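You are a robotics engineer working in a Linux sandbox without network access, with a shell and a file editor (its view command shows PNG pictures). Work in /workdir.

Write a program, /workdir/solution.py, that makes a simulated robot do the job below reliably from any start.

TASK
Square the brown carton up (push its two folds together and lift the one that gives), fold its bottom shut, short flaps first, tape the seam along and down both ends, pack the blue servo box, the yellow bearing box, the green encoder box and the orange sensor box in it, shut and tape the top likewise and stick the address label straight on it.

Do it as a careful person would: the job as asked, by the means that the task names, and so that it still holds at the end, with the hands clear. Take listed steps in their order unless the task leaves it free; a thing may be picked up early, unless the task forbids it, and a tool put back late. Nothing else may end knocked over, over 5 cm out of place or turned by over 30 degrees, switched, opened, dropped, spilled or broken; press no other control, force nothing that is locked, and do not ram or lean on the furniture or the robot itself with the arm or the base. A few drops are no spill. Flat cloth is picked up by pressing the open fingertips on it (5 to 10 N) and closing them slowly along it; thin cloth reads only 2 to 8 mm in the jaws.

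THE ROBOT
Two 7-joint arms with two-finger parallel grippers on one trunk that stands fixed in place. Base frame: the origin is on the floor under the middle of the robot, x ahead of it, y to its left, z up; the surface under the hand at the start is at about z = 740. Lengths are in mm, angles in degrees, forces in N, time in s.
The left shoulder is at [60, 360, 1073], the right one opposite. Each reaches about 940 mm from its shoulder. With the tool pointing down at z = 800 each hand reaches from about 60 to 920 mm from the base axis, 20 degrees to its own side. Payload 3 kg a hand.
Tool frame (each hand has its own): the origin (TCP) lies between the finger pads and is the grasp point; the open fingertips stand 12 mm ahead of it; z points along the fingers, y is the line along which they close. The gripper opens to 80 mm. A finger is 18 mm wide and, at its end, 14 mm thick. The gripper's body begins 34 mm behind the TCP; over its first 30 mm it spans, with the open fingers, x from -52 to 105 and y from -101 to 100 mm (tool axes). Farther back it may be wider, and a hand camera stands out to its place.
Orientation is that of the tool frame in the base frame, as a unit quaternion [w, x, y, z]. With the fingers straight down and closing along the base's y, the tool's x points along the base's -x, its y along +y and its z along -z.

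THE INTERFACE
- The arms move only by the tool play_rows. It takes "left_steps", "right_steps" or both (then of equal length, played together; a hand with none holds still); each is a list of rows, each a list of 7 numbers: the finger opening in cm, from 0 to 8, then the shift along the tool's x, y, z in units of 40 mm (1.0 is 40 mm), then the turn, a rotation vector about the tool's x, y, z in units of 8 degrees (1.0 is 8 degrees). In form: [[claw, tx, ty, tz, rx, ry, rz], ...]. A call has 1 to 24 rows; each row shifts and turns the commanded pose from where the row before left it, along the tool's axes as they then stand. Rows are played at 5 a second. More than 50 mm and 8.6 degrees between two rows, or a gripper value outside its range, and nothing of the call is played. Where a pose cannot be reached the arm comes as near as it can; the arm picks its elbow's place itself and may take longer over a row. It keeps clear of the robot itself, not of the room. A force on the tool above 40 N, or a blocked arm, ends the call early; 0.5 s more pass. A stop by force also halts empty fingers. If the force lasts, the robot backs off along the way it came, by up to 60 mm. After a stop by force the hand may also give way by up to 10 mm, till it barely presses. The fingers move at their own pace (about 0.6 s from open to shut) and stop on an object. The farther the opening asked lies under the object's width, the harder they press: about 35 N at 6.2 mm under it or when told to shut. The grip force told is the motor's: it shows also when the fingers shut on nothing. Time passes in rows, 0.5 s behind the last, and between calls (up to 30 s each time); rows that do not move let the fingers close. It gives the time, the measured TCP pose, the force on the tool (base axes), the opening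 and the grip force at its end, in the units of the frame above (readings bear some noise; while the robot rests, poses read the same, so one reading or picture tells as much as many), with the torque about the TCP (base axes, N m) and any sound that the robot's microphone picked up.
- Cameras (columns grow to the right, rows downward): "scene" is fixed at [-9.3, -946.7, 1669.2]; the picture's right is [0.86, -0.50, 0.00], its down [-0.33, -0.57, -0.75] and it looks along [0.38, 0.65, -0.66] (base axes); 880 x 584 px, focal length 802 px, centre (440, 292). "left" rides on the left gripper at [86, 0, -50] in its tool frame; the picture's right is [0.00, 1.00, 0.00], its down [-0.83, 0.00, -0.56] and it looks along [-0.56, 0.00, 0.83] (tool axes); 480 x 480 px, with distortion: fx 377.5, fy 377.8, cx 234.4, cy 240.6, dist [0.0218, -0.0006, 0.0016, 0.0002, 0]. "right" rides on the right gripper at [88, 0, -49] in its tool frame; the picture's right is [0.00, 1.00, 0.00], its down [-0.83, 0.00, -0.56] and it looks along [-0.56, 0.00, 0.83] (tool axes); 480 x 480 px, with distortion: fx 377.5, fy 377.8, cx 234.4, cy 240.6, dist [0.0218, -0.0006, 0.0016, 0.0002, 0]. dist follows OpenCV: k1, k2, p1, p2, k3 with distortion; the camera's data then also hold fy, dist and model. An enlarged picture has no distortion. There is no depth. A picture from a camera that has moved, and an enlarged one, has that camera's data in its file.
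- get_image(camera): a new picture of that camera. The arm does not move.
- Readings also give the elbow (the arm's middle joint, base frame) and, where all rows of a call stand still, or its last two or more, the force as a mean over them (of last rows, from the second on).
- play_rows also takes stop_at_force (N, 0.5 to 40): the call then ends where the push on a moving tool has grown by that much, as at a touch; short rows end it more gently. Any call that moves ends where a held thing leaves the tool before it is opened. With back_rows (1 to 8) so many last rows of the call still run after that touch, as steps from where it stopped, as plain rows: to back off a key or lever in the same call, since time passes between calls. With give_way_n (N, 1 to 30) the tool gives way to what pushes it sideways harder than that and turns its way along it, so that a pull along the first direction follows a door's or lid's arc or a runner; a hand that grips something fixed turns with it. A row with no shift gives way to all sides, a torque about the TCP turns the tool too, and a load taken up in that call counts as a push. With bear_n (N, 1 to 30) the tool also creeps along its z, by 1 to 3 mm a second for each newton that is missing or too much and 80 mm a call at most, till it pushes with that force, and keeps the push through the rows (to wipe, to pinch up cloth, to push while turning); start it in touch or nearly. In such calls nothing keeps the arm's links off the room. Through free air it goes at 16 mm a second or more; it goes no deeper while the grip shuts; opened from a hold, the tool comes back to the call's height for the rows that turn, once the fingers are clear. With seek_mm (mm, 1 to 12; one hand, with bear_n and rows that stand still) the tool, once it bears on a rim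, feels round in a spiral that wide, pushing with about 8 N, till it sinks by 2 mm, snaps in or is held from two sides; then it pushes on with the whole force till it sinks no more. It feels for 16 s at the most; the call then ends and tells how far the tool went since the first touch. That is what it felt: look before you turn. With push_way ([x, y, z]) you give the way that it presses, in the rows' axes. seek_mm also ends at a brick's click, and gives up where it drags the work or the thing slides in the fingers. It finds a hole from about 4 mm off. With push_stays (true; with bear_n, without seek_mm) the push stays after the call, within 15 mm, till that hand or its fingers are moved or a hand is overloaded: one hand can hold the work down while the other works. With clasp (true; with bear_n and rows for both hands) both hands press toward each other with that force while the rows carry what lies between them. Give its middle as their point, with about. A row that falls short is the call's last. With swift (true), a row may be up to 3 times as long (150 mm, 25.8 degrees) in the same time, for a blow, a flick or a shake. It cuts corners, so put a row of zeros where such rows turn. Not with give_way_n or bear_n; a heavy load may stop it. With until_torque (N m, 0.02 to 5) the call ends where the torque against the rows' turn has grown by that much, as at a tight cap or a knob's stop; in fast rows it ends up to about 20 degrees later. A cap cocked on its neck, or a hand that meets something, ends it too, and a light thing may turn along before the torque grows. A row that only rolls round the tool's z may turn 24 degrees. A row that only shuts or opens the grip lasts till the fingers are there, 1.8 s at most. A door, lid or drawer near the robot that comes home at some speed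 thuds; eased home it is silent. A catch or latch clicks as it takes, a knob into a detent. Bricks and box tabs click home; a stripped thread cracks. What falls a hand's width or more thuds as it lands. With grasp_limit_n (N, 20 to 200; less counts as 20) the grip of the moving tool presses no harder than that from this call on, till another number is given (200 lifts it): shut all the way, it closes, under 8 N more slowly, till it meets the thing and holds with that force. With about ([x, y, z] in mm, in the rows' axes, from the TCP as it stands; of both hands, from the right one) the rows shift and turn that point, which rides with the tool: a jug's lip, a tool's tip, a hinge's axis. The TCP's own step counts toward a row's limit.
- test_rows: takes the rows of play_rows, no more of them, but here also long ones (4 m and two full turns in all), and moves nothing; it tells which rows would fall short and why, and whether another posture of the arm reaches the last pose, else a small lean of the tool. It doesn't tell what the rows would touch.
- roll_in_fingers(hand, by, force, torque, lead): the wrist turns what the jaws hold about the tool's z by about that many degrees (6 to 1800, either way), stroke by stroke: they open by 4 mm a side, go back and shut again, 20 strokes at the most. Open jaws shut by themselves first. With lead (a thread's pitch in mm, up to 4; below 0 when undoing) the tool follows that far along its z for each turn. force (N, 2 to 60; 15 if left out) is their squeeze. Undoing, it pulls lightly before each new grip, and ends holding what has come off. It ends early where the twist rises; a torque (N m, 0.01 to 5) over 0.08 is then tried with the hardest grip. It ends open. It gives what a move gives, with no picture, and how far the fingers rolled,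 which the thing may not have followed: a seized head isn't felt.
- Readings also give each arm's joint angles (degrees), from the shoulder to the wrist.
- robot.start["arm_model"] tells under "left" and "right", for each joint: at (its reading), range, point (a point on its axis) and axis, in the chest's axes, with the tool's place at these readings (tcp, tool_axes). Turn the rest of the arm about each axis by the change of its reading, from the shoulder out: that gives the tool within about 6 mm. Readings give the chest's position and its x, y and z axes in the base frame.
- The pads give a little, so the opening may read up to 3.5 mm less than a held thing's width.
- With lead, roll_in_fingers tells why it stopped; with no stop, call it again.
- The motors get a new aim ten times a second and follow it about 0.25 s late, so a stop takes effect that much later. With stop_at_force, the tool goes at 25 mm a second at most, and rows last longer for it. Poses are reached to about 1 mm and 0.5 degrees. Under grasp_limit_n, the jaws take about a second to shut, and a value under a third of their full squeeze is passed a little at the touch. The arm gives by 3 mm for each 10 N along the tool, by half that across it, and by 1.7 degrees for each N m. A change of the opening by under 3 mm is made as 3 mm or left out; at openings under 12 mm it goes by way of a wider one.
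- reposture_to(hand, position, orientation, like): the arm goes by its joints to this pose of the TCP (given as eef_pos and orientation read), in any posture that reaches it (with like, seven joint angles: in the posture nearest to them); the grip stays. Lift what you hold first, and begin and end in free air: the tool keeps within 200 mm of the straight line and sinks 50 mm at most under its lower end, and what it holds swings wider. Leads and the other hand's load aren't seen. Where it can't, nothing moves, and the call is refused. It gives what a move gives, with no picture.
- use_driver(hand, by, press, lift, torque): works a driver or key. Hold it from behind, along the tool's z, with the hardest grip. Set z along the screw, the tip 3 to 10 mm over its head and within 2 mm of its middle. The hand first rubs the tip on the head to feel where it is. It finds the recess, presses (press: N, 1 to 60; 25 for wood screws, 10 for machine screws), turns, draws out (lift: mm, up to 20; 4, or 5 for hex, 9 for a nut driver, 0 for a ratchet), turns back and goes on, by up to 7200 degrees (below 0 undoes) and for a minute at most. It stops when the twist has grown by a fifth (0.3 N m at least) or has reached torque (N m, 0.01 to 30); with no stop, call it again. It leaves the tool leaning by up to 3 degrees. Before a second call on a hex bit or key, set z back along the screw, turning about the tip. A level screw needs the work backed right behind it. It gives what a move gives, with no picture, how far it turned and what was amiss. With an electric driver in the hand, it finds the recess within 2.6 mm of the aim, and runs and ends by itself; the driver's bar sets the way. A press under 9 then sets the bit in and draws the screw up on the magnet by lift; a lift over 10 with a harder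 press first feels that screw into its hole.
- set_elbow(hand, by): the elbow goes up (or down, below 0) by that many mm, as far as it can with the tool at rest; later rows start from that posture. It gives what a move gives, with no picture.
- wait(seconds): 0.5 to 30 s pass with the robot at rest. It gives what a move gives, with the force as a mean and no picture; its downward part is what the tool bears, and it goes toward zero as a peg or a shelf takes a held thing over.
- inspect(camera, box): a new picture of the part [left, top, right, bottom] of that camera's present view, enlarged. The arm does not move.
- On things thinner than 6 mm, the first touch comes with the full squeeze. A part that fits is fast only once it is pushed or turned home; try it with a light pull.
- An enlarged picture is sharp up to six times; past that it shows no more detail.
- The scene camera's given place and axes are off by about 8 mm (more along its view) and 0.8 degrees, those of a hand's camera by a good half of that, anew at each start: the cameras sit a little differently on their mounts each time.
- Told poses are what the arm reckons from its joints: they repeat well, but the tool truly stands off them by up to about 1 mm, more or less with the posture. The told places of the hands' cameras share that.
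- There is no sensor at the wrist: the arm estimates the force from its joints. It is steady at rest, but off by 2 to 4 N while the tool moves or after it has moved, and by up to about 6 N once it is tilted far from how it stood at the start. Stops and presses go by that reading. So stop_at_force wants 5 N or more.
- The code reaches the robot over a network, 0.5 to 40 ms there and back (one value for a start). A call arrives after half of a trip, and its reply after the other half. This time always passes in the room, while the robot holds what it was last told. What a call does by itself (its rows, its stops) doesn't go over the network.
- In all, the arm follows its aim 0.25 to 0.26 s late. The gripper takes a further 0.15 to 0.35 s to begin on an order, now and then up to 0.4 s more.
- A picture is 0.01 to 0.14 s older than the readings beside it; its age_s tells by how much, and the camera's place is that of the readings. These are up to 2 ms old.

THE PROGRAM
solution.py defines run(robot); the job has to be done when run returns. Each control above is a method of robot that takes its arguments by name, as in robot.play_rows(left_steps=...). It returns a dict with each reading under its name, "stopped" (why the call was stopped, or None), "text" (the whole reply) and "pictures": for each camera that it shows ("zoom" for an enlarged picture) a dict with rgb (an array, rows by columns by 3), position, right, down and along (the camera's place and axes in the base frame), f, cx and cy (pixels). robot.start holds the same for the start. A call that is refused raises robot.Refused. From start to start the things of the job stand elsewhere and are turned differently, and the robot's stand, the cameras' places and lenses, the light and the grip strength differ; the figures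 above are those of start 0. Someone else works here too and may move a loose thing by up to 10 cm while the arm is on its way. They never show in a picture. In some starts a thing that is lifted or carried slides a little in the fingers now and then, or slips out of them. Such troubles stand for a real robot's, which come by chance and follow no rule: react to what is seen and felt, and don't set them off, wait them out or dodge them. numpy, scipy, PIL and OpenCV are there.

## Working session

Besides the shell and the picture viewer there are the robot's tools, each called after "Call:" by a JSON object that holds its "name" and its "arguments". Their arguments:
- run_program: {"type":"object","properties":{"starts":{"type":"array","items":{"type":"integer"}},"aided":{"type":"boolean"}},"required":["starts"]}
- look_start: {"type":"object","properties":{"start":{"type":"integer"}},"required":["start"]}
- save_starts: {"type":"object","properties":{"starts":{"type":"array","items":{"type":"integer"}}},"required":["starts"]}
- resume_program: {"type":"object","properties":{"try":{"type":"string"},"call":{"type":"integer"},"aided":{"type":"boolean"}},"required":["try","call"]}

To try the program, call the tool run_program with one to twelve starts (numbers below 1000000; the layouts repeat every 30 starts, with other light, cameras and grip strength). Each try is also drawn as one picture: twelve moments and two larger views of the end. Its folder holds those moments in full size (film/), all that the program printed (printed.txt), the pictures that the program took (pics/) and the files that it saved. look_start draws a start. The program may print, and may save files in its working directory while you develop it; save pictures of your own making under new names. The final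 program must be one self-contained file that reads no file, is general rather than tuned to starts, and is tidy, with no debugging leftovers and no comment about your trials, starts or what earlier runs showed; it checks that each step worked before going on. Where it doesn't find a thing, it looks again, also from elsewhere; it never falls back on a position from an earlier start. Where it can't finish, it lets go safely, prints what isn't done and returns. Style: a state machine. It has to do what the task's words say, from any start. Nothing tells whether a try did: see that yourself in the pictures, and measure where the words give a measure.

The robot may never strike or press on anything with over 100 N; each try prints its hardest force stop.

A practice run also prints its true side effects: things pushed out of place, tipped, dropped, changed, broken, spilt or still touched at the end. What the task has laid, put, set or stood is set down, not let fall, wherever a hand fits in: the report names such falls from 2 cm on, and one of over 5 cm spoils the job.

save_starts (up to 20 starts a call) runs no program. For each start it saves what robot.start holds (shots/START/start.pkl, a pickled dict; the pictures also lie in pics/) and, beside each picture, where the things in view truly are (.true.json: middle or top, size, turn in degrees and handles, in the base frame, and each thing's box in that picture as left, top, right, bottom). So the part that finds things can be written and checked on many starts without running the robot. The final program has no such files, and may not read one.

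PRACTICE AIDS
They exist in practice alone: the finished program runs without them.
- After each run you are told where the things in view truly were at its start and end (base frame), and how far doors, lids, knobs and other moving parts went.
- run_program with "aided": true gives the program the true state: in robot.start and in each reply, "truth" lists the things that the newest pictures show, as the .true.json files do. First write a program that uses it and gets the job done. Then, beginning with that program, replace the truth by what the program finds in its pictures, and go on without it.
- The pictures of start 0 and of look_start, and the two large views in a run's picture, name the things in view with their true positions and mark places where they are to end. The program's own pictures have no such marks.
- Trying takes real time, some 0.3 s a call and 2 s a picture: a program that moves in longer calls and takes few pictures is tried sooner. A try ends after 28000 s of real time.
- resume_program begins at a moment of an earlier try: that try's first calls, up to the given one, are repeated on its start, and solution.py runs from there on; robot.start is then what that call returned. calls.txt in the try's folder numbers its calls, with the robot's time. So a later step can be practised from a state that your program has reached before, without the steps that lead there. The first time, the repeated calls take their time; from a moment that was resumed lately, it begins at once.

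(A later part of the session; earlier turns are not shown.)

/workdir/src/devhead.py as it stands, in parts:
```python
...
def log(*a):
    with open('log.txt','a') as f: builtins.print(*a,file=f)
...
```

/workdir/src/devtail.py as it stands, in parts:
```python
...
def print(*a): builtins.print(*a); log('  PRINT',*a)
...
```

Call:
{"name": "run_program", "arguments": {"starts": [1,2,12,18,19,14,15,17,20,21,22,23], "aided": true}}

```text
start 1: the program ran to its end; ended at 1221 s after 565 calls; force stops 0; side effects: none; picture: runs/064_start1/film.png
truly, at the start (base frame, mm): blue servo box middle [455.0, 186.0, 769.0], turned -109.0 degrees; brown carton inside top [394.0, -100.0, 823.0], turned -112.0 degrees; yellow bearing box middle [424.0, 96.0, 763.0], turned -109.0 degrees; green encoder box middle [374.0, 214.0, 766.0], turned -109.0 degrees; orange sensor box middle [343.0, 124.0, 767.0], turned -109.0 degrees; address label middle [578.0, 95.0, 815.0], turned -78.0 degrees; carton leaflet middle [759.0, -204.0, 873.0], turned -88.0 degrees; brown carton back top flap middle [461.0, -299.0, 751.0], turned to 0.0 degrees (shut 90.0, open 0.0); label feeder middle [623.0, 104.0, 777.0], turned -78.0 degrees; brown carton right top flap middle [447.0, -326.0, 745.0], turned to -0.0 degrees (shut 90.0, open 0.0); brown carton front top flap middle [520.0, -151.0, 742.0], turned to 0.0 degrees (shut 90.0, open 0.0); brown carton left top flap middle [528.0, -121.0, 748.0], turned to 0.0 degrees (shut 90.0, open 0.0); brown carton back wall middle [377.0, -265.0, 751.0], turned to 178.0 degrees (shut 90.0, open 0.0); brown carton right wall middle [365.0, -294.0, 745.0], turned to 2.0 degrees (shut 90.0, open 0.0); brown carton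 left wall middle [447.0, -89.0, 748.0], turned to 2.0 degrees (shut 90.0, open 0.0); red tape gun middle [425.0, -512.0, 769.0], turned 3.0 degrees
truly, at the end (base frame, mm): brown carton middle [384.0, -134.0, 792.0], turned 38.0 degrees; address label middle [466.0, -239.0, 845.0], turned 129.0 degrees; red tape gun middle [427.0, -514.0, 769.0], turned 3.0 degrees; yellow hose plug middle [324.0, 492.0, 756.0], turned 0.0 degrees; brown carton left top flap middle [380.0, -241.0, 838.0], turned to 92.3 degrees (shut 90.0, open 0.0); brown carton back top flap middle [462.0, -229.0, 843.0], turned to 90.2 degrees (shut 90.0, open 0.0); hose board middle [380.0, 720.0, 744.0], turned -90.0 degrees; brown carton back wall middle [488.0, -261.0, 792.0], turned to 90.9 degrees (shut 90.0, open 0.0); brown carton left wall middle [348.0, -266.0, 792.0], turned to 89.1 degrees (shut 90.0, open 0.0)
truly, parts that move: brown carton back top flap turns from 90 (shut) to 0 (open) degrees: 0 at the start, -94.6 to 90.4 on the way, 90.2 at the end; brown carton right top flap turns from 90 (shut) to 0 (open) degrees: -0 at the start, -0.4 to 152.4 on the way, 91 at the end; brown carton front top flap turns from 90 (shut) to 0 (open) degrees: 0 at the start, -93.7 to 90.4 on the way, 90.4 at the end; brown carton left top flap turns from 90 (shut) to 0 (open) degrees: 0 at the start, 0 to 155.2 on the way, 92.3 at the end; brown carton back wall turns from 90 (shut) to 0 (open) degrees: 178 at the start, 45 to 178 on the way, 90.9 at the end; brown carton right wall turns from 90 (shut) to 0 (open) degrees: 2 at the start, 2 to 135 on the way, 89.1 at the end; brown carton left wall turns from 90 (shut) to 0 (open) degrees: 2 at the start, 2 to 135 on the way, 89.1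 at the end; brown carton left bottom flap turns from 90 (shut) to 0 (open) degrees: 0 at the start, 0 to 150.4 on the way, 89.7 at the end
The carton is packed, taped and labelled.

start 2: the program ran to its end; ended at 1677 s after 745 calls; force stops 0; side effects: none; picture: runs/064_start2/film.png
truly, at the start (base frame, mm): blue servo box middle [434.0, 182.0, 769.0], turned -94.0 degrees; brown carton inside top [379.0, -100.0, 823.0], turned -102.0 degrees; yellow bearing box middle [427.0, 88.0, 763.0], turned -94.0 degrees; green encoder box middle [348.0, 189.0, 766.0], turned -94.0 degrees; orange sensor box middle [341.0, 94.0, 767.0], turned -94.0 degrees; address label middle [558.0, 108.0, 815.0], turned -100.0 degrees; label feeder middle [603.0, 100.0, 777.0], turned -100.0 degrees; picking board middle [383.0, 141.0, 744.0], turned -94.0 degrees; brown carton left top flap middle [514.0, -97.0, 748.0], turned to 0.0 degrees (shut 90.0, open 0.0); brown carton front top flap middle [512.0, -127.0, 742.0], turned to 0.0 degrees (shut 90.0, open 0.0); brown carton back top flap middle [480.0, -284.0, 751.0], turned to 0.0 degrees (shut 90.0, open 0.0); brown carton left wall middle [428.0, -79.0, 748.0], turned to 2.0 degrees (shut 90.0, open 0.0); brown carton back wall middle [390.0, -265.0, 751.0], turned to 178.0 degrees (shut 90.0, open 0.0); brown carton right top flap middle [470.0, -312.0, 745.0], turned to -0.0 degrees (shut 90.0, open 0.0); carton leaflet middle [753.0, -222.0, 873.0], turned -101.0 degrees; red hose plug middle [447.0, 492.0, 756.0], turned 0.0 degrees
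truly, at the end (base frame, mm): brown carton middle [391.0, -132.0, 792.0], turned 40.0 degrees; address label middle [558.0, 108.0, 815.0], turned -100.0 degrees; red tape gun middle [436.0, -548.0, 769.0], turned -13.0 degrees; green hose plug middle [406.0, 492.0, 756.0], turned 0.0 degrees; blue hose plug middle [365.0, 492.0, 756.0], turned 0.0 degrees; red hose plug middle [447.0, 492.0, 756.0], turned 0.0 degrees; yellow hose plug middle [324.0, 492.0, 756.0], turned 0.0 degrees; brown carton left top flap middle [389.0, -239.0, 836.0], turned to 93.8 degrees (shut 90.0, open 0.0); brown carton back top flap middle [472.0, -225.0, 843.0], turned to 90.3 degrees (shut 90.0, open 0.0); hose board middle [380.0, 720.0, 744.0], turned -90.0 degrees; brown carton left wall middle [359.0, -266.0, 792.0], turned to 89.1 degrees (shut 90.0, open 0.0); brown carton back wall middle [498.0, -256.0, 792.0], turned to 90.9 degrees (shut 90.0, open 0.0); air test panel middle [563.0, 720.0, 761.0], turned -90.0 degrees
truly, parts that move: brown carton left top flap turns from 90 (shut) to 0 (open) degrees: 0 at the start, 0 to 157.7 on the way, 93.8 at the end; brown carton front top flap turns from 90 (shut) to 0 (open) degrees: 0 at the start, -94.3 to 90.4 on the way, 90.4 at the end; brown carton back top flap turns from 90 (shut) to 0 (open) degrees: 0 at the start, -94 to 90.4 on the way, 90.3 at the end; brown carton left wall turns from 90 (shut) to 0 (open) degrees: 2 at the start, 2 to 135 on the way, 89.1 at the end; brown carton back wall turns from 90 (shut) to 0 (open) degrees: 178 at the start, 45 to 178 on the way, 90.9 at the end; brown carton right top flap turns from 90 (shut) to 0 (open) degrees: -0 at the start, -0 to 150.1 on the way, 91.8 at the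 end; brown carton right wall turns from 90 (shut) to 0 (open) degrees: 2 at the start, 2 to 135 on the way, 89.1 at the end; brown carton left bottom flap turns from 90 (shut) to 0 (open) degrees: 0 at the start, 0 to 153.5 on the way, 89.7 at the end
check_tape: the tape falls short
Gave up at 'take_gun'. Not done: shutting and taping the top, the label.

start 12: the program ran to its end; ended at 1407 s after 653 calls; force stops 0; side effects: none; picture: runs/064_start12/film.png
truly, at the start (base frame, mm): blue servo box middle [423.0, 156.0, 769.0], turned -87.0 degrees; brown carton inside top [389.0, -130.0, 823.0], turned -109.0 degrees; yellow bearing box middle [427.0, 61.0, 763.0], turned -87.0 degrees; green encoder box middle [337.0, 152.0, 766.0], turned -87.0 degrees; orange sensor box middle [341.0, 57.0, 767.0], turned -87.0 degrees; address label middle [540.0, 128.0, 815.0], turned -80.0 degrees; label feeder middle [585.0, 136.0, 777.0], turned -80.0 degrees; carton leaflet middle [741.0, -187.0, 873.0], turned -88.0 degrees; picking board middle [377.0, 108.0, 744.0], turned -87.0 degrees; brown carton back top flap middle [466.0, -325.0, 751.0], turned to 0.0 degrees (shut 90.0, open 0.0); brown carton front top flap middle [518.0, -174.0, 742.0], turned to 0.0 degrees (shut 90.0, open 0.0); brown carton left top flap middle [524.0, -144.0, 748.0], turned to 0.0 degrees (shut 90.0, open 0.0); brown carton right top flap middle [453.0, -352.0, 745.0], turned to -0.0 degrees (shut 90.0, open 0.0); brown carton back wall middle [380.0, -295.0, 751.0], turned to 178.0 degrees (shut 90.0, open 0.0); brown carton left wall middle [441.0, -116.0, 748.0], turned to 2.0 degrees (shut 90.0, open 0.0); brown carton right wall middle [370.0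, -324.0, 745.0], turned to 2.0 degrees (shut 90.0, open 0.0)
truly, at the end (base frame, mm): brown carton middle [389.0, -136.0, 792.0], turned 39.0 degrees; address label middle [477.0, -240.0, 845.0], turned 129.0 degrees; red tape gun middle [447.0, -519.0, 769.0], turned 1.0 degrees; green hose plug middle [406.0, 492.0, 756.0], turned 0.0 degrees; blue hose plug middle [365.0, 492.0, 756.0], turned 0.0 degrees; red hose plug middle [447.0, 492.0, 756.0], turned 0.0 degrees; yellow hose plug middle [324.0, 492.0, 756.0], turned 0.0 degrees; brown carton left top flap middle [385.0, -244.0, 838.0], turned to 91.1 degrees (shut 90.0, open 0.0); brown carton back top flap middle [467.0, -231.0, 843.0], turned to 90.2 degrees (shut 90.0, open 0.0); hose board middle [380.0, 720.0, 744.0], turned -90.0 degrees; brown carton left wall middle [354.0, -270.0, 792.0], turned to 89.6 degrees (shut 90.0, open 0.0); brown carton back wall middle [493.0, -263.0, 792.0], turned to 90.4 degrees (shut 90.0, open 0.0); air test panel middle [563.0, 720.0, 761.0], turned -90.0 degrees; brown carton front top flap middle [415.0, -168.0, 843.0], turned to 90.3 degrees (shut 90.0, open 0.0)
truly, parts that move: brown carton back top flap turns from 90 (shut) to 0 (open) degrees: 0 at the start, -93.8 to 90.4 on the way, 90.2 at the end; brown carton front top flap turns from 90 (shut) to 0 (open) degrees: 0 at the start, -94.1 to 90.4 on the way, 90.3 at the end; brown carton left top flap turns from 90 (shut) to 0 (open) degrees: 0 at the start, 0 to 153.2 on the way, 91.1 at the end; brown carton right top flap turns from 90 (shut) to 0 (open) degrees: -0 at the start, -0.6 to 153.5 on the way, 91.2 at the end; brown carton back wall turns from 90 (shut) to 0 (open) degrees: 178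 at the start, 45 to 178 on the way, 90.4 at the end; brown carton left wall turns from 90 (shut) to 0 (open) degrees: 2 at the start, 2 to 135 on the way, 89.6 at the end; brown carton right wall turns from 90 (shut) to 0 (open) degrees: 2 at the start, 2 to 135 on the way, 89.6 at the end; brown carton left bottom flap turns from 90 (shut) to 0 (open) degrees: 0 at the start, 0 to 153.4 on the way, 89.7 at the end
The carton is packed, taped and labelled.

start 18: the program ran to its end; ended at 1817 s after 839 calls; force stops 0; side effects: none; picture: runs/064_start18/film.png
truly, at the start (base frame, mm): blue servo box middle [425.0, 162.0, 769.0], turned -83.0 degrees; brown carton inside top [413.0, -123.0, 823.0], turned -103.0 degrees; yellow bearing box middle [437.0, 68.0, 763.0], turned -83.0 degrees; green encoder box middle [339.0, 151.0, 766.0], turned -83.0 degrees; orange sensor box middle [351.0, 57.0, 767.0], turned -83.0 degrees; address label middle [558.0, 111.0, 815.0], turned -59.0 degrees; carton leaflet middle [732.0, -191.0, 873.0], turned -84.0 degrees; label feeder middle [597.0, 134.0, 777.0], turned -59.0 degrees; brown carton front top flap middle [546.0, -154.0, 742.0], turned to 0.0 degrees (shut 90.0, open 0.0); brown carton back top flap middle [509.0, -310.0, 751.0], turned to 0.0 degrees (shut 90.0, open 0.0); brown carton left top flap middle [549.0, -124.0, 748.0], turned to 0.0 degrees (shut 90.0, open 0.0); brown carton right top flap middle [499.0, -338.0, 745.0], turned to -0.0 degrees (shut 90.0, open 0.0); brown carton left wall middle [464.0, -104.0, 748.0], turned to 2.0 degrees (shut 90.0, open 0.0); brown carton back wall middle [420.0, -289.0, 751.0], turned to 178.0 degrees (shut 90.0, open 0.0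); brown carton right wall middle [413.0, -319.0, 745.0], turned to 2.0 degrees (shut 90.0, open 0.0); brown carton left bottom flap middle [378.0, -84.0, 748.0], turned to 0.0 degrees (shut 90.0, open 0.0)
truly, at the end (base frame, mm): brown carton middle [389.0, -134.0, 792.0], turned 39.0 degrees; address label middle [450.0, -255.0, 845.0], turned 126.0 degrees; red tape gun middle [462.0, -529.0, 769.0], turned 13.0 degrees; brown carton left top flap middle [385.0, -242.0, 839.0], turned to 90.2 degrees (shut 90.0, open 0.0); brown carton back top flap middle [467.0, -229.0, 843.0], turned to 90.2 degrees (shut 90.0, open 0.0); brown carton left wall middle [354.0, -267.0, 792.0], turned to 89.6 degrees (shut 90.0, open 0.0); brown carton back wall middle [493.0, -260.0, 792.0], turned to 90.4 degrees (shut 90.0, open 0.0)
truly, parts that move: brown carton front top flap turns from 90 (shut) to 0 (open) degrees: 0 at the start, -93.9 to 90.3 on the way, 90.3 at the end; brown carton back top flap turns from 90 (shut) to 0 (open) degrees: 0 at the start, -94 to 90.3 on the way, 90.2 at the end; brown carton left top flap turns from 90 (shut) to 0 (open) degrees: 0 at the start, 0 to 151.4 on the way, 90.2 at the end; brown carton right top flap turns from 90 (shut) to 0 (open) degrees: -0 at the start, -0 to 152.7 on the way, 90.6 at the end; brown carton left wall turns from 90 (shut) to 0 (open) degrees: 2 at the start, 2 to 135 on the way, 89.6 at the end; brown carton back wall turns from 90 (shut) to 0 (open) degrees: 178 at the start, 45 to 178 on the way, 90.4 at the end; brown carton right wall turns from 90 (shut) to 0 (open) degrees: 2 at the start, 2 to 135 on the way, 89.6 at the end; brown carton left bottom flap turns from 90 (shut) to 0 (open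) degrees: 0 at the start, 0 to 150.6 on the way, 89.7 at the end
The carton is packed, taped and labelled.

start 19: the program ran to its end; ended at 1152 s after 541 calls; force stops 0; side effects: none; picture: runs/064_start19/film.png
truly, at the start (base frame, mm): brown carton middle [380.0, -169.0, 742.0], turned -79.0 degrees; blue servo box middle [452.0, 161.0, 769.0], turned -107.0 degrees; brown carton inside top [336.0, -177.0, 823.0], turned -79.0 degrees; yellow bearing box middle [425.0, 70.0, 763.0], turned -107.0 degrees; green encoder box middle [370.0, 185.0, 766.0], turned -107.0 degrees; orange sensor box middle [343.0, 94.0, 767.0], turned -107.0 degrees; address label middle [583.0, 136.0, 815.0], turned -98.0 degrees; brown carton back top flap middle [500.0, -308.0, 751.0], turned to 0.0 degrees (shut 90.0, open 0.0); brown carton back wall middle [411.0, -326.0, 751.0], turned to 178.0 degrees (shut 90.0, open 0.0); brown carton front top flap middle [469.0, -151.0, 742.0], turned to 0.0 degrees (shut 90.0, open 0.0); brown carton left top flap middle [460.0, -122.0, 748.0], turned to 0.0 degrees (shut 90.0, open 0.0); label feeder middle [628.0, 130.0, 777.0], turned -98.0 degrees; brown carton left wall middle [374.0, -139.0, 748.0], turned to 2.0 degrees (shut 90.0, open 0.0); brown carton back bottom flap middle [321.0, -343.0, 751.0], turned to 0.0 degrees (shut 90.0, open 0.0); brown carton front bottom flap middle [290.0, -187.0, 742.0], turned to 0.0 degrees (shut 90.0, open 0.0); brown carton left bottom flap middle [288.0, -156.0, 748.0], turned to 0.0 degrees (shut 90.0, open 0.0)
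truly, at the end (base frame, mm): brown carton middle [390.0, -131.0, 792.0], turned 39.0 degrees; address label middle [474.0, -236.0, 845.0], turned 129.0 degrees; red tape gun middle [453.0, -514.0, 769.0], turned -6.0 degrees; brown carton left top flap middle [385.0, -238.0, 836.0], turned to 94.9 degrees (shut 90.0, open 0.0); brown carton back top flap middle [468.0, -225.0, 843.0], turned to 90.3 degrees (shut 90.0, open 0.0); brown carton left wall middle [354.0, -264.0, 792.0], turned to 89.0 degrees (shut 90.0, open 0.0); brown carton back wall middle [494.0, -257.0, 792.0], turned to 91.0 degrees (shut 90.0, open 0.0)
truly, parts that move: brown carton back top flap turns from 90 (shut) to 0 (open) degrees: 0 at the start, -94 to 90.4 on the way, 90.3 at the end; brown carton back wall turns from 90 (shut) to 0 (open) degrees: 178 at the start, 45 to 178 on the way, 91 at the end; brown carton front top flap turns from 90 (shut) to 0 (open) degrees: 0 at the start, -93.9 to 90.5 on the way, 90.4 at the end; brown carton left top flap turns from 90 (shut) to 0 (open) degrees: 0 at the start, 0 to 159.4 on the way, 94.9 at the end; brown carton left wall turns from 90 (shut) to 0 (open) degrees: 2 at the start, 2 to 135 on the way, 89 at the end; brown carton back bottom flap turns from 90 (shut) to 0 (open) degrees: 0 at the start, 0 to 90.4 on the way, 90 at the end; brown carton front bottom flap turns from 90 (shut) to 0 (open) degrees: 0 at the start, 0 to 90.4 on the way, 90 at the end; brown carton left bottom flap turns from 90 (shut) to 0 (open) degrees: 0 at the start, 0 to 150.1 on the way, 89.7 at the end
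The carton is packed, taped and labelled.

start 14: the program ran to its end; ended at 1162 s after 541 calls; force stops 0; side effects: none; picture: runs/064_start14/film.png
truly, at the start (base frame, mm): blue servo box middle [449.0, 181.0, 769.0], turned -95.0 degrees; brown carton inside top [422.0, -86.0, 823.0], turned -104.0 degrees; yellow bearing box middle [441.0, 86.0, 763.0], turned -95.0 degrees; green encoder box middle [363.0, 188.0, 766.0], turned -95.0 degrees; orange sensor box middle [355.0, 93.0, 767.0], turned -95.0 degrees; address label middle [574.0, 120.0, 815.0], turned -78.0 degrees; label feeder middle [619.0, 130.0, 777.0], turned -78.0 degrees; brown carton left top flap middle [558.0, -88.0, 748.0], turned to 0.0 degrees (shut 90.0, open 0.0); brown carton front top flap middle [554.0, -118.0, 742.0], turned to 0.0 degrees (shut 90.0, open 0.0); brown carton left wall middle [473.0, -67.0, 748.0], turned to 2.0 degrees (shut 90.0, open 0.0); brown carton back top flap middle [517.0, -274.0, 751.0], turned to 0.0 degrees (shut 90.0, open 0.0); picking board middle [397.0, 140.0, 744.0], turned -95.0 degrees; brown carton back wall middle [428.0, -252.0, 751.0], turned to 178.0 degrees (shut 90.0, open 0.0); carton leaflet middle [758.0, -180.0, 873.0], turned -88.0 degrees; brown carton right top flap middle [506.0, -302.0, 745.0], turned to -0.0 degrees (shut 90.0, open 0.0); brown carton right wall middle [421.0, -282.0, 745.0], turned to 2.0 degrees (shut 90.0, open 0.0)
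truly, at the end (base frame, mm): brown carton middle [390.0, -131.0, 792.0], turned 39.0 degrees; address label middle [474.0, -240.0, 845.0], turned 128.0 degrees; red tape gun middle [460.0, -542.0, 769.0], turned -28.0 degrees; green hose plug middle [406.0, 492.0, 756.0], turned 0.0 degrees; blue hose plug middle [365.0, 492.0, 756.0], turned 0.0 degrees; red hose plug middle [447.0, 492.0, 756.0], turned 0.0 degrees; yellow hose plug middle [324.0, 492.0, 756.0], turned 0.0 degrees; brown carton left top flap middle [386.0, -239.0, 839.0], turned to 90.8 degrees (shut 90.0, open 0.0); brown carton back top flap middle [468.0, -227.0, 843.0], turned to 90.2 degrees (shut 90.0, open 0.0); hose board middle [380.0, 720.0, 744.0], turned -90.0 degrees; brown carton left wall middle [355.0, -265.0, 792.0], turned to 89.7 degrees (shut 90.0, open 0.0); brown carton back wall middle [493.0, -258.0, 792.0], turned to 90.3 degrees (shut 90.0, open 0.0); air test panel middle [563.0, 720.0, 761.0], turned -90.0 degrees
truly, parts that move: brown carton left top flap turns from 90 (shut) to 0 (open) degrees: 0 at the start, 0 to 152.8 on the way, 90.8 at the end; brown carton front top flap turns from 90 (shut) to 0 (open) degrees: 0 at the start, -94.3 to 90.3 on the way, 90.3 at the end; brown carton left wall turns from 90 (shut) to 0 (open) degrees: 2 at the start, 2 to 135 on the way, 89.7 at the end; brown carton back top flap turns from 90 (shut) to 0 (open) degrees: 0 at the start, -94.1 to 90.3 on the way, 90.2 at the end; brown carton back wall turns from 90 (shut) to 0 (open) degrees: 178 at the start, 45 to 178 on the way, 90.3 at the end; brown carton right top flap turns from 90 (shut) to 0 (open) degrees: -0 at the start, -0.1 to 151.2 on the way, 90.3 at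 the end; brown carton right wall turns from 90 (shut) to 0 (open) degrees: 2 at the start, 2 to 135 on the way, 89.7 at the end; brown carton left bottom flap turns from 90 (shut) to 0 (open) degrees: 0 at the start, 0 to 152 on the way, 89.7 at the end
The carton is packed, taped and labelled.

start 15: the program ran to its end; ended at 1150 s after 541 calls; force stops 0; side effects: none; picture: runs/064_start15/film.png
truly, at the start (base frame, mm): blue servo box middle [444.0, 180.0, 769.0], turned -89.0 degrees; brown carton inside top [385.0, -119.0, 823.0], turned -90.0 degrees; yellow bearing box middle [444.0, 85.0, 763.0], turned -89.0 degrees; green encoder box middle [358.0, 179.0, 766.0], turned -89.0 degrees; orange sensor box middle [358.0, 84.0, 767.0], turned -89.0 degrees; address label middle [539.0, 134.0, 815.0], turned -79.0 degrees; label feeder middle [584.0, 143.0, 777.0], turned -79.0 degrees; brown carton back top flap middle [521.0, -279.0, 751.0], turned to 0.0 degrees (shut 90.0, open 0.0); brown carton back wall middle [429.0, -279.0, 751.0], turned to 178.0 degrees (shut 90.0, open 0.0); brown carton right top flap middle [517.0, -309.0, 745.0], turned to -0.0 degrees (shut 90.0, open 0.0); brown carton right wall middle [429.0, -309.0, 745.0], turned to 2.0 degrees (shut 90.0, open 0.0); brown carton front top flap middle [521.0, -119.0, 742.0], turned to 0.0 degrees (shut 90.0, open 0.0); brown carton left top flap middle [517.0, -89.0, 748.0], turned to 0.0 degrees (shut 90.0, open 0.0); brown carton left wall middle [430.0, -89.0, 748.0], turned to 2.0 degrees (shut 90.0, open 0.0); carton leaflet middle [743.0, -173.0, 873.0], turned -73.0 degrees; brown carton back bottom flap middle [338.0, -279.0, 751.0], turned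 to 0.0 degrees (shut 90.0, open 0.0)
truly, at the end (base frame, mm): brown carton middle [387.0, -133.0, 792.0], turned 39.0 degrees; address label middle [469.0, -237.0, 845.0], turned 129.0 degrees; red tape gun middle [462.0, -526.0, 769.0], turned -13.0 degrees; green hose plug middle [406.0, 492.0, 756.0], turned 0.0 degrees; blue hose plug middle [365.0, 492.0, 756.0], turned 0.0 degrees; red hose plug middle [447.0, 492.0, 756.0], turned 0.0 degrees; yellow hose plug middle [324.0, 492.0, 756.0], turned 0.0 degrees; brown carton left top flap middle [383.0, -240.0, 837.0], turned to 93.2 degrees (shut 90.0, open 0.0); brown carton back top flap middle [466.0, -227.0, 843.0], turned to 90.2 degrees (shut 90.0, open 0.0); hose board middle [380.0, 720.0, 744.0], turned -90.0 degrees; brown carton left wall middle [352.0, -266.0, 792.0], turned to 88.9 degrees (shut 90.0, open 0.0); brown carton back wall middle [492.0, -259.0, 792.0], turned to 91.1 degrees (shut 90.0, open 0.0); air test panel middle [563.0, 720.0, 761.0], turned -90.0 degrees
truly, parts that move: brown carton back top flap turns from 90 (shut) to 0 (open) degrees: 0 at the start, -94 to 90.4 on the way, 90.2 at the end; brown carton back wall turns from 90 (shut) to 0 (open) degrees: 178 at the start, 45 to 178 on the way, 91.1 at the end; brown carton right top flap turns from 90 (shut) to 0 (open) degrees: -0 at the start, -0 to 152.4 on the way, 91.4 at the end; brown carton right wall turns from 90 (shut) to 0 (open) degrees: 2 at the start, 2 to 135 on the way, 88.9 at the end; brown carton front top flap turns from 90 (shut) to 0 (open) degrees: 0 at the start, -93.5 to 90.4 on the way, 90.4 at the end; brown carton left top flap turns from 90 (shut) to 0 (open) degrees: 0 at the start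, 0 to 156.9 on the way, 93.2 at the end; brown carton left wall turns from 90 (shut) to 0 (open) degrees: 2 at the start, 2 to 135 on the way, 88.9 at the end; brown carton back bottom flap turns from 90 (shut) to 0 (open) degrees: 0 at the start, 0 to 90.4 on the way, 90 at the end
The carton is packed, taped and labelled.

start 17: the program ran to its end; ended at 1817 s after 808 calls; force stops 1, the hardest at 40 N; side effects: none; picture: runs/064_start17/film.png
truly, at the start (base frame, mm): blue servo box middle [438.0, 165.0, 769.0], turned -103.0 degrees; brown carton inside top [360.0, -139.0, 823.0], turned -88.0 degrees; yellow bearing box middle [417.0, 72.0, 763.0], turned -103.0 degrees; green encoder box middle [354.0, 184.0, 766.0], turned -103.0 degrees; orange sensor box middle [333.0, 91.0, 767.0], turned -103.0 degrees; address label middle [568.0, 89.0, 815.0], turned -83.0 degrees; label feeder middle [613.0, 95.0, 777.0], turned -83.0 degrees; brown carton back top flap middle [502.0, -294.0, 751.0], turned to 0.0 degrees (shut 90.0, open 0.0); brown carton back wall middle [411.0, -297.0, 751.0], turned to 178.0 degrees (shut 90.0, open 0.0); brown carton right top flap middle [499.0, -324.0, 745.0], turned to -0.0 degrees (shut 90.0, open 0.0); brown carton right wall middle [412.0, -327.0, 745.0], turned to 2.0 degrees (shut 90.0, open 0.0); brown carton front top flap middle [496.0, -134.0, 742.0], turned to 0.0 degrees (shut 90.0, open 0.0); brown carton left top flap middle [491.0, -104.0, 748.0], turned to 0.0 degrees (shut 90.0, open 0.0); brown carton left wall middle [404.0, -107.0, 748.0], turned to 2.0 degrees (shut 90.0, open 0.0); brown carton back bottom flap middle [319.0, -300.0, 751.0], turned to 0.0 degrees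 (shut 90.0, open 0.0); brown carton right bottom flap middle [324.0, -330.0, 745.0], turned to -0.0 degrees (shut 90.0, open 0.0)
truly, at the end (base frame, mm): brown carton middle [396.0, -132.0, 792.0], turned 42.0 degrees; address label middle [568.0, 89.0, 815.0], turned -83.0 degrees; red tape gun middle [433.0, -543.0, 769.0], turned 16.0 degrees; green hose plug middle [406.0, 492.0, 756.0], turned 0.0 degrees; blue hose plug middle [365.0, 492.0, 756.0], turned 0.0 degrees; red hose plug middle [447.0, 492.0, 756.0], turned 0.0 degrees; yellow hose plug middle [324.0, 492.0, 756.0], turned 0.0 degrees; brown carton left top flap middle [399.0, -238.0, 839.0], turned to 90.0 degrees (shut 90.0, open 0.0); hose board middle [380.0, 720.0, 744.0], turned -90.0 degrees; brown carton back top flap middle [482.0, -220.0, 843.0], turned to 90.2 degrees (shut 90.0, open 0.0); brown carton left wall middle [369.0, -266.0, 792.0], turned to 88.4 degrees (shut 90.0, open 0.0); air test panel middle [563.0, 720.0, 761.0], turned -90.0 degrees; brown carton back wall middle [509.0, -251.0, 792.0], turned to 91.6 degrees (shut 90.0, open 0.0)
truly, parts that move: brown carton back top flap turns from 90 (shut) to 0 (open) degrees: 0 at the start, -94.4 to 90.3 on the way, 90.2 at the end; brown carton back wall turns from 90 (shut) to 0 (open) degrees: 178 at the start, 45 to 178 on the way, 91.6 at the end; brown carton right top flap turns from 90 (shut) to 0 (open) degrees: -0 at the start, -0.1 to 151.1 on the way, 90 at the end; brown carton right wall turns from 90 (shut) to 0 (open) degrees: 2 at the start, 2 to 135 on the way, 88.4 at the end; brown carton front top flap turns from 90 (shut) to 0 (open) degrees: 0 at the start, -94.3 to 90.3 on the way, 90.3 at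 the end; brown carton left top flap turns from 90 (shut) to 0 (open) degrees: 0 at the start, 0 to 151.2 on the way, 90 at the end; brown carton left wall turns from 90 (shut) to 0 (open) degrees: 2 at the start, 2 to 135 on the way, 88.4 at the end; brown carton back bottom flap turns from 90 (shut) to 0 (open) degrees: 0 at the start, 0 to 90.3 on the way, 90 at the end
fold_long_flaps: stopped in row 15 (right hand): the force on the tool passed its limit at 40 N (the readings are from after the stop); the commanded pose is now the measured one
recover: left hand out of reach, approached as far as the arm can: row 8 (row 8: the arm would meet the other arm; short by 9.0 mm and 0.0 degrees)
check_tape: the tape falls short
check_tape: the tape falls short
Gave up at 'take_gun'. Not done: shutting and taping the top, the label.

start 20: the program ran to its end; ended at 164 s after 93 calls; force stops 0; side effects: none; picture: runs/064_start20/film.png
truly, at the start (base frame, mm): blue servo box middle [430.0, 193.0, 769.0], turned -87.0 degrees; brown carton inside top [380.0, -154.0, 823.0], turned -63.0 degrees; yellow bearing box middle [436.0, 98.0, 763.0], turned -87.0 degrees; green encoder box middle [344.0, 188.0, 766.0], turned -87.0 degrees; orange sensor box middle [350.0, 93.0, 767.0], turned -87.0 degrees; address label middle [547.0, 147.0, 815.0], turned -123.0 degrees; label feeder middle [585.0, 122.0, 777.0], turned -123.0 degrees; carton leaflet middle [758.0, -236.0, 873.0], turned -85.0 degrees; brown carton back top flap middle [573.0, -235.0, 751.0], turned to 0.0 degrees (shut 90.0, open 0.0); brown carton right top flap middle [583.0, -264.0, 745.0], turned to -0.0 degrees (shut 90.0, open 0.0); picking board middle [385.0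, 145.0, 744.0], turned -87.0 degrees; brown carton back wall middle [491.0, -276.0, 751.0], turned to 178.0 degrees (shut 90.0, open 0.0); brown carton right wall middle [505.0, -303.0, 745.0], turned to 2.0 degrees (shut 90.0, open 0.0); brown carton right bottom flap middle [427.0, -343.0, 745.0], turned to -0.0 degrees (shut 90.0, open 0.0); brown carton back bottom flap middle [410.0, -317.0, 751.0], turned to 0.0 degrees (shut 90.0, open 0.0); red tape gun middle [453.0, -515.0, 769.0], turned -8.0 degrees
truly, at the end (base frame, mm): brown carton middle [433.0, -131.0, 742.0], turned -84.0 degrees; blue servo box middle [430.0, 193.0, 769.0], turned -87.0 degrees; brown carton inside top [388.0, -135.0, 823.0], turned -84.0 degrees; yellow bearing box middle [436.0, 98.0, 763.0], turned -87.0 degrees; green encoder box middle [344.0, 188.0, 766.0], turned -87.0 degrees; orange sensor box middle [350.0, 93.0, 767.0], turned -87.0 degrees; address label middle [547.0, 147.0, 815.0], turned -123.0 degrees; red tape gun middle [453.0, -515.0, 769.0], turned -8.0 degrees; green hose plug middle [406.0, 492.0, 756.0], turned 0.0 degrees; blue hose plug middle [365.0, 492.0, 756.0], turned 0.0 degrees; red hose plug middle [447.0, 492.0, 756.0], turned 0.0 degrees; yellow hose plug middle [324.0, 492.0, 756.0], turned 0.0 degrees; hose board middle [380.0, 720.0, 744.0], turned -90.0 degrees; brown carton right wall middle [452.0, -320.0, 745.0], turned to 2.0 degrees (shut 90.0, open 0.0); brown carton right bottom flap middle [365.0, -328.0, 745.0], turned to -0.0 degrees (shut 90.0, open 0.0); air test panel middle [563.0, 720.0, 761.0], turned -90.0 degrees
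truly, parts that move: brown carton back top flap turns from 90 (shut) to 0 (open) degrees: 0 at the start, 0 to 0 on the way, 0 at the end; brown carton right top flap turns from 90 (shut) to 0 (open) degrees: -0 at the start, -0 to -0 on the way, -0 at the end; brown carton back wall turns from 90 (shut) to 0 (open) degrees: 178 at the start, 178 to 178 on the way, 178 at the end; brown carton right wall turns from 90 (shut) to 0 (open) degrees: 2 at the start, 2 to 2 on the way, 2 at the end; brown carton right bottom flap turns from 90 (shut) to 0 (open) degrees: -0 at the start, -0 to -0 on the way, -0 at the end; brown carton back bottom flap turns from 90 (shut) to 0 (open) degrees: 0 at the start, 0 to 0 on the way, 0 at the end; brown carton left top flap turns from 90 (shut) to 0 (open) degrees: 0 at the start, 0 to 0 on the way, 0 at the end; brown carton front top flap turns from 90 (shut) to 0 (open) degrees: 0 at the start, 0 to 0 on the way, 0 at the end
Gave up at 'slide_flat'. Not done: shutting and taping the bottom, packing the green box, packing the blue box, packing the orange box, packing the yellow box, shutting and taping the top, the label.

start 21: the program ran to its end; ended at 1295 s after 602 calls; force stops 0; side effects: none; picture: runs/064_start21/film.png
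truly, at the start (base frame, mm): brown carton middle [411.0, -133.0, 742.0], turned -65.0 degrees; blue servo box middle [424.0, 182.0, 769.0], turned -83.0 degrees; brown carton inside top [371.0, -152.0, 823.0], turned -65.0 degrees; yellow bearing box middle [436.0, 88.0, 763.0], turned -83.0 degrees; green encoder box middle [339.0, 172.0, 766.0], turned -83.0 degrees; orange sensor box middle [350.0, 77.0, 767.0], turned -83.0 degrees; address label middle [578.0, 136.0, 815.0], turned -91.0 degrees; brown carton back top flap middle [562.0, -240.0, 751.0], turned to 0.0 degrees (shut 90.0, open 0.0); carton leaflet middle [741.0, -174.0, 873.0], turned -77.0 degrees; brown carton back wall middle [479.0, -278.0, 751.0], turned to 178.0 degrees (shut 90.0, open 0.0); brown carton front top flap middle [494.0, -95.0, 742.0], turned to 0.0 degrees (shut 90.0, open 0.0); brown carton back bottom flap middle [396.0, -317.0, 751.0], turned to 0.0 degrees (shut 90.0, open 0.0); brown carton left top flap middle [478.0, -69.0, 748.0], turned to 0.0 degrees (shut 90.0, open 0.0); brown carton left wall middle [399.0, -106.0, 748.0], turned to 2.0 degrees (shut 90.0, open 0.0); label feeder middle [624.0, 135.0, 777.0], turned -91.0 degrees; brown carton front bottom flap middle [329.0, -172.0, 742.0], turned to 0.0 degrees (shut 90.0, open 0.0)
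truly, at the end (base frame, mm): brown carton middle [390.0, -132.0, 792.0], turned 40.0 degrees; address label middle [477.0, -239.0, 845.0], turned 130.0 degrees; red tape gun middle [449.0, -527.0, 769.0], turned 15.0 degrees; green hose plug middle [406.0, 492.0, 756.0], turned 0.0 degrees; red hose plug middle [447.0, 492.0, 756.0], turned 0.0 degrees; brown carton left top flap middle [387.0, -240.0, 839.0], turned to 90.6 degrees (shut 90.0, open 0.0); brown carton back top flap middle [469.0, -227.0, 843.0], turned to 90.2 degrees (shut 90.0, open 0.0); hose board middle [380.0, 720.0, 744.0], turned -90.0 degrees; brown carton left wall middle [356.0, -266.0, 792.0], turned to 89.8 degrees (shut 90.0, open 0.0); brown carton back wall middle [495.0, -258.0, 792.0], turned to 90.2 degrees (shut 90.0, open 0.0)
truly, parts that move: brown carton back top flap turns from 90 (shut) to 0 (open) degrees: 0 at the start, -94.1 to 90.3 on the way, 90.2 at the end; brown carton back wall turns from 90 (shut) to 0 (open) degrees: 178 at the start, 45 to 178 on the way, 90.2 at the end; brown carton front top flap turns from 90 (shut) to 0 (open) degrees: 0 at the start, -93.6 to 90.3 on the way, 90.3 at the end; brown carton back bottom flap turns from 90 (shut) to 0 (open) degrees: 0 at the start, -0.4 to 90.4 on the way, 90 at the end; brown carton left top flap turns from 90 (shut) to 0 (open) degrees: 0 at the start, 0 to 152.8 on the way, 90.6 at the end; brown carton left wall turns from 90 (shut) to 0 (open) degrees: 2 at the start, 2 to 135 on the way, 89.8 at the end; brown carton front bottom flap turns from 90 (shut) to 0 (open) degrees: 0 at the start, 0 to 90.3 on the way, 90 at the end; brown carton left bottom flap turns from 90 (shut) to 0 (open) degrees: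 0 at the start, 0 to 149.7 on the way, 89.7 at the end
pick_box: it is no longer where it was seen
The carton is packed, taped and labelled.

start 22: the program ran to its end; ended at 172 s after 93 calls; force stops 0; side effects: none; picture: runs/064_start22/film.png
truly, at the start (base frame, mm): blue servo box middle [430.0, 195.0, 769.0], turned -84.0 degrees; brown carton inside top [446.0, -135.0, 823.0], turned -114.0 degrees; yellow bearing box middle [440.0, 101.0, 763.0], turned -84.0 degrees; green encoder box middle [345.0, 186.0, 766.0], turned -84.0 degrees; orange sensor box middle [355.0, 91.0, 767.0], turned -84.0 degrees; address label middle [525.0, 99.0, 815.0], turned -93.0 degrees; label feeder middle [570.0, 97.0, 777.0], turned -93.0 degrees; picking board middle [387.0, 145.0, 744.0], turned -84.0 degrees; brown carton back top flap middle [507.0, -336.0, 751.0], turned to 0.0 degrees (shut 90.0, open 0.0); brown carton back wall middle [423.0, -299.0, 751.0], turned to 178.0 degrees (shut 90.0, open 0.0); brown carton right top flap middle [491.0, -362.0, 745.0], turned to -0.0 degrees (shut 90.0, open 0.0); brown carton right wall middle [411.0, -327.0, 745.0], turned to 2.0 degrees (shut 90.0, open 0.0); brown carton front top flap middle [571.0, -189.0, 742.0], turned to 0.0 degrees (shut 90.0, open 0.0); brown carton left top flap middle [579.0, -160.0, 748.0], turned to 0.0 degrees (shut 90.0, open 0.0); carton leaflet middle [773.0, -215.0, 873.0], turned -92.0 degrees; brown carton left wall middle [499.0, -125.0, 748.0], turned to 2.0 degrees (shut 90.0, open 0.0)
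truly, at the end (base frame, mm): brown carton middle [448.0, -129.0, 742.0], turned -96.0 degrees; blue servo box middle [430.0, 195.0, 769.0], turned -84.0 degrees; brown carton inside top [403.0, -124.0, 823.0], turned -96.0 degrees; yellow bearing box middle [440.0, 101.0, 763.0], turned -84.0 degrees; green encoder box middle [345.0, 186.0, 766.0], turned -84.0 degrees; orange sensor box middle [355.0, 91.0, 767.0], turned -84.0 degrees; address label middle [525.0, 99.0, 815.0], turned -93.0 degrees; red tape gun middle [453.0, -556.0, 769.0], turned -3.0 degrees; green hose plug middle [406.0, 492.0, 756.0], turned 0.0 degrees; blue hose plug middle [365.0, 492.0, 756.0], turned 0.0 degrees; red hose plug middle [447.0, 492.0, 756.0], turned 0.0 degrees; yellow hose plug middle [324.0, 492.0, 756.0], turned 0.0 degrees; hose board middle [380.0, 720.0, 744.0], turned -90.0 degrees; brown carton right wall middle [428.0, -318.0, 745.0], turned to 2.0 degrees (shut 90.0, open 0.0); air test panel middle [563.0, 720.0, 761.0], turned -90.0 degrees; brown carton right top flap middle [515.0, -327.0, 745.0], turned to -0.0 degrees (shut 90.0, open 0.0)
truly, parts that move: brown carton back top flap turns from 90 (shut) to 0 (open) degrees: 0 at the start, 0 to 0 on the way, 0 at the end; brown carton back wall turns from 90 (shut) to 0 (open) degrees: 178 at the start, 178 to 178 on the way, 178 at the end; brown carton right top flap turns from 90 (shut) to 0 (open) degrees: -0 at the start, -0 to -0 on the way, -0 at the end; brown carton right wall turns from 90 (shut) to 0 (open) degrees: 2 at the start, 2 to 2 on the way, 2 at the end; brown carton front top flap turns from 90 (shut) to 0 (open) degrees: 0 at the start, 0 to 0 on the way, 0 at the end; brown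 carton left top flap turns from 90 (shut) to 0 (open) degrees: 0 at the start, 0 to 0 on the way, 0 at the end; brown carton left wall turns from 90 (shut) to 0 (open) degrees: 2 at the start, 2 to 2 on the way, 2 at the end; brown carton back bottom flap turns from 90 (shut) to 0 (open) degrees: 0 at the start, 0 to 0 on the way, 0 at the end
Gave up at 'slide_flat'. Not done: shutting and taping the bottom, packing the green box, packing the blue box, packing the orange box, packing the yellow box, shutting and taping the top, the label.

start 23: the program ran to its end; ended at 1168 s after 541 calls; force stops 0; side effects: none; picture: runs/064_start23/film.png
truly, at the start (base frame, mm): blue servo box middle [420.0, 179.0, 769.0], turned -84.0 degrees; brown carton inside top [424.0, -122.0, 823.0], turned -96.0 degrees; yellow bearing box middle [431.0, 85.0, 763.0], turned -84.0 degrees; green encoder box middle [335.0, 170.0, 766.0], turned -84.0 degrees; orange sensor box middle [345.0, 76.0, 767.0], turned -84.0 degrees; address label middle [517.0, 116.0, 815.0], turned -96.0 degrees; carton leaflet middle [745.0, -212.0, 873.0], turned -89.0 degrees; label feeder middle [563.0, 111.0, 777.0], turned -96.0 degrees; brown carton back top flap middle [544.0, -294.0, 751.0], turned to 0.0 degrees (shut 90.0, open 0.0); brown carton right top flap middle [537.0, -324.0, 745.0], turned to -0.0 degrees (shut 90.0, open 0.0); brown carton back wall middle [453.0, -285.0, 751.0], turned to 178.0 degrees (shut 90.0, open 0.0); brown carton right wall middle [450.0, -315.0, 745.0], turned to 2.0 degrees (shut 90.0, open 0.0); brown carton front top flap middle [560.0, -135.0, 742.0], turned to 0.0 degrees (shut 90.0, open 0.0); brown carton left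 top flap middle [559.0, -105.0, 748.0], turned to 0.0 degrees (shut 90.0, open 0.0); red tape gun middle [458.0, -512.0, 769.0], turned 3.0 degrees; brown carton back bottom flap middle [362.0, -276.0, 751.0], turned to 0.0 degrees (shut 90.0, open 0.0)
truly, at the end (base frame, mm): brown carton middle [386.0, -134.0, 792.0], turned 39.0 degrees; address label middle [467.0, -241.0, 845.0], turned 128.0 degrees; red tape gun middle [459.0, -519.0, 769.0], turned 1.0 degrees; green hose plug middle [406.0, 492.0, 756.0], turned 0.0 degrees; blue hose plug middle [365.0, 492.0, 756.0], turned 0.0 degrees; red hose plug middle [447.0, 492.0, 756.0], turned 0.0 degrees; yellow hose plug middle [324.0, 492.0, 756.0], turned 0.0 degrees; brown carton left top flap middle [383.0, -242.0, 839.0], turned to 90.3 degrees (shut 90.0, open 0.0); brown carton back top flap middle [465.0, -228.0, 843.0], turned to 90.2 degrees (shut 90.0, open 0.0); hose board middle [380.0, 720.0, 744.0], turned -90.0 degrees; brown carton left wall middle [352.0, -268.0, 792.0], turned to 89.5 degrees (shut 90.0, open 0.0); brown carton back wall middle [491.0, -260.0, 792.0], turned to 90.5 degrees (shut 90.0, open 0.0); air test panel middle [563.0, 720.0, 761.0], turned -90.0 degrees
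truly, parts that move: brown carton back top flap turns from 90 (shut) to 0 (open) degrees: 0 at the start, -94.1 to 90.4 on the way, 90.2 at the end; brown carton right top flap turns from 90 (shut) to 0 (open) degrees: -0 at the start, -0 to 154.2 on the way, 91.6 at the end; brown carton back wall turns from 90 (shut) to 0 (open) degrees: 178 at the start, 45 to 178 on the way, 90.5 at the end; brown carton right wall turns from 90 (shut) to 0 (open) degrees: 2 at the start, 2 to 135 on the way, 89.5 at the end; brown carton front top flap turns from 90 (shut) to 0 (open) degrees: 0 at the start, -93.3 to 90.4 on the way, 90.3 at the end; brown carton left top flap turns from 90 (shut) to 0 (open) degrees: 0 at the start, 0 to 149.7 on the way, 90.3 at the end; brown carton back bottom flap turns from 90 (shut) to 0 (open) degrees: 0 at the start, -0.2 to 90.3 on the way, 90 at the end; brown carton right bottom flap turns from 90 (shut) to 0 (open) degrees: -0 at the start, -0 to 152.1 on the way, 89.7 at the end
The carton is packed, taped and labelled.
```

```bash
cd /workdir; cp src/job.py old/job_064.py; cp src/sight.py old/sight_064.py
cat > sq.py <<'E'
# sq.py RUN : states of each try beyond the usual ones
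import re,glob,sys
from collections import Counter
USUAL=dict(calibrate=1,slide_flat=1,square=1,stand_bottom_up=1,fold_both_short_flaps=1,steer=2,fold_long_flaps=2,take_gun=2,tape=2,return_gun=2,check_tape=2,swing=1,stand_upright=2,spread_long_flaps=1,count_boxes=5,pick_box=4,stow_box=4,fold_short_flap=2,check_label=2,take_label=1,stick_label=1,recover=1,withdraw=1,survey=99)
for d in sorted(glob.glob('runs/'+sys.argv[1]+'*')):
    L=open(d+'/log.txt').read().split('\n'); c=Counter(l.split()[2] for l in L if l.startswith('== #'))
    gf=[l.split(' gf ')[1].split()[0] for l in L if 'take_gun' in l and ' gf ' in l][:1]
    print(d[9:],'gf',*gf,' '.join('%s:%d'%(k,v) for k,v in c.items() if v>USUAL.get(k,0)),'| tape',' '.join('ok' if '#' in l and '.' not in l.split()[-1] else l.split()[-1] for l in L if l.startswith('  TAPE') and len(l.split()[-1])==8))
E
python3 sq.py 064; grep -E 'CARTON' runs/064_start20/log.txt | cut -c1-140;  grep -A8 -m2 'slide_flat t=' runs/064_start20/log.txt | tail -8| cut -c1-120
```

```text
start1 gf 24.5 slide_flat:2 fold_both_short_flaps:2 | tape ok ok ok ok
start12 gf 24.8 slide_flat:2 take_gun:4 tape:4 return_gun:4 | tape ok ok ok ok
start14 gf 43.8  | tape ok ok ok ok
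start15 gf 25.8  | tape ok ok ok ok
start17 gf 28.4 recover:3 take_gun:8 tape:8 return_gun:8 check_tape:3 | tape ok ........ ok ok ok ###.....
start18 gf 22.3 slide_flat:5 take_gun:7 tape:7 return_gun:7 | tape ok ok ok ok
start19 gf 20.5  | tape ok ok ok ok
start2 gf 22.4 take_gun:7 tape:7 return_gun:7 | tape ok ##...... ok ok
start20 gf slide_flat:5 | tape 
start21 gf 29.8 slide_flat:4 count_boxes:6 pick_box:5 recover:2 | tape ok ok ok ok
start22 gf slide_flat:5 | tape 
start23 gf 34.2  | tape ok ok ok ok
  CARTON v10 seen lying 456.0 -204.6 h-63.1 s2 [0, 0, 0, 0] 0.74 | true lying 455.5 -205.2 h-63.3 s2 [0, 0, 0, 0] | 4s
  CARTON v12 seen lying 441.5 -209.4 h-76.0 s2 [0, 0, 0, 0] 0.78 | true lying 440.8 -209.8 h-76.2 s2 [0, 0, 0, 0] | 8s
  CARTON v14 seen lying 440.0 -209.6 h-79.4 s2 [0, 0, 0, 0] 0.76 | true lying 439.8 -209.4 h-80.0 s2 [0, 0, 0, 0] | 8s
  CARTON v16 seen lying 434.1 -209.1 h-84.1 s2 [0, 0, 0, 0] 0.55 | true lying 438.9 -210.2 h-82.1 s2 [0, 0, 0, 0] | 1s
  CARTON v18 seen lying 440.8 -209.4 h-84.1 s2 [0, 0, 0, 0] 0.67 | true lying 441.4 -210.2 h-83.2 s2 [0, 0, 0, 0] | 1s
  CARTON v20 seen lying 441.0 -210.0 h-84.1 s2 [0, 0, 0, 0] 0.75 | true lying 441.0 -210.1 h-84.3 s2 [0, 0, 0, 0] | 1s
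82.5 slide_flat:844 Sr [ 442 -209  962] e [ 0.3  0.1 -0.1] F [ 0.6  0.5 -0.8] op 80.0 q [19, -14, 2, 152, 1, 42, 7]
83.8 slide_flat:845 r [ 442 -209  802] e [ 0.  -0.2  0.2] F [1.2 0.1 0.8] op 80.0 q [19, 13, 2, 153, -2, 14, 9]
84.7 slide_flat:846 r [ 442 -209  772] e [-0.3 -0.4 -0.1] F [ 1.8 -0.2  0.5] op 80.0 q [20, 19, 1, 152, -2, 9, 9]
86.0 slide_flat:847 r [ 442 -209  762] e [-0.1 -0.1  3.2] F [-1.1 -0.4  8.4] op 80.0 q [20, 20, 1, 152, -3, 8, 10]
87.6 slide_flat:848 r [ 440 -210  762] e [1.1 0.7 3.2] F [3.3 0.4 5.7] op 80.0 q [24, 20, -2, 152, 2, 8, 20]
88.7 slide_flat:849 r [ 440 -210  862] e [-0.3 -0.7 -0.1] F [ 1.1 -1.2  0.1] op 80.0 q [24, 1, -3, 155, 0, 24, 22]
== #6 survey t=89 call 44 cpu 21
92.7 aim_camera:769 Sr [ 488 -408 1127] e [-0.2 -0.1  0.1] F [0.3 0.5 1.3] op 80.0 q [-9, -20, -2, 131, 10, 74, -117]
```

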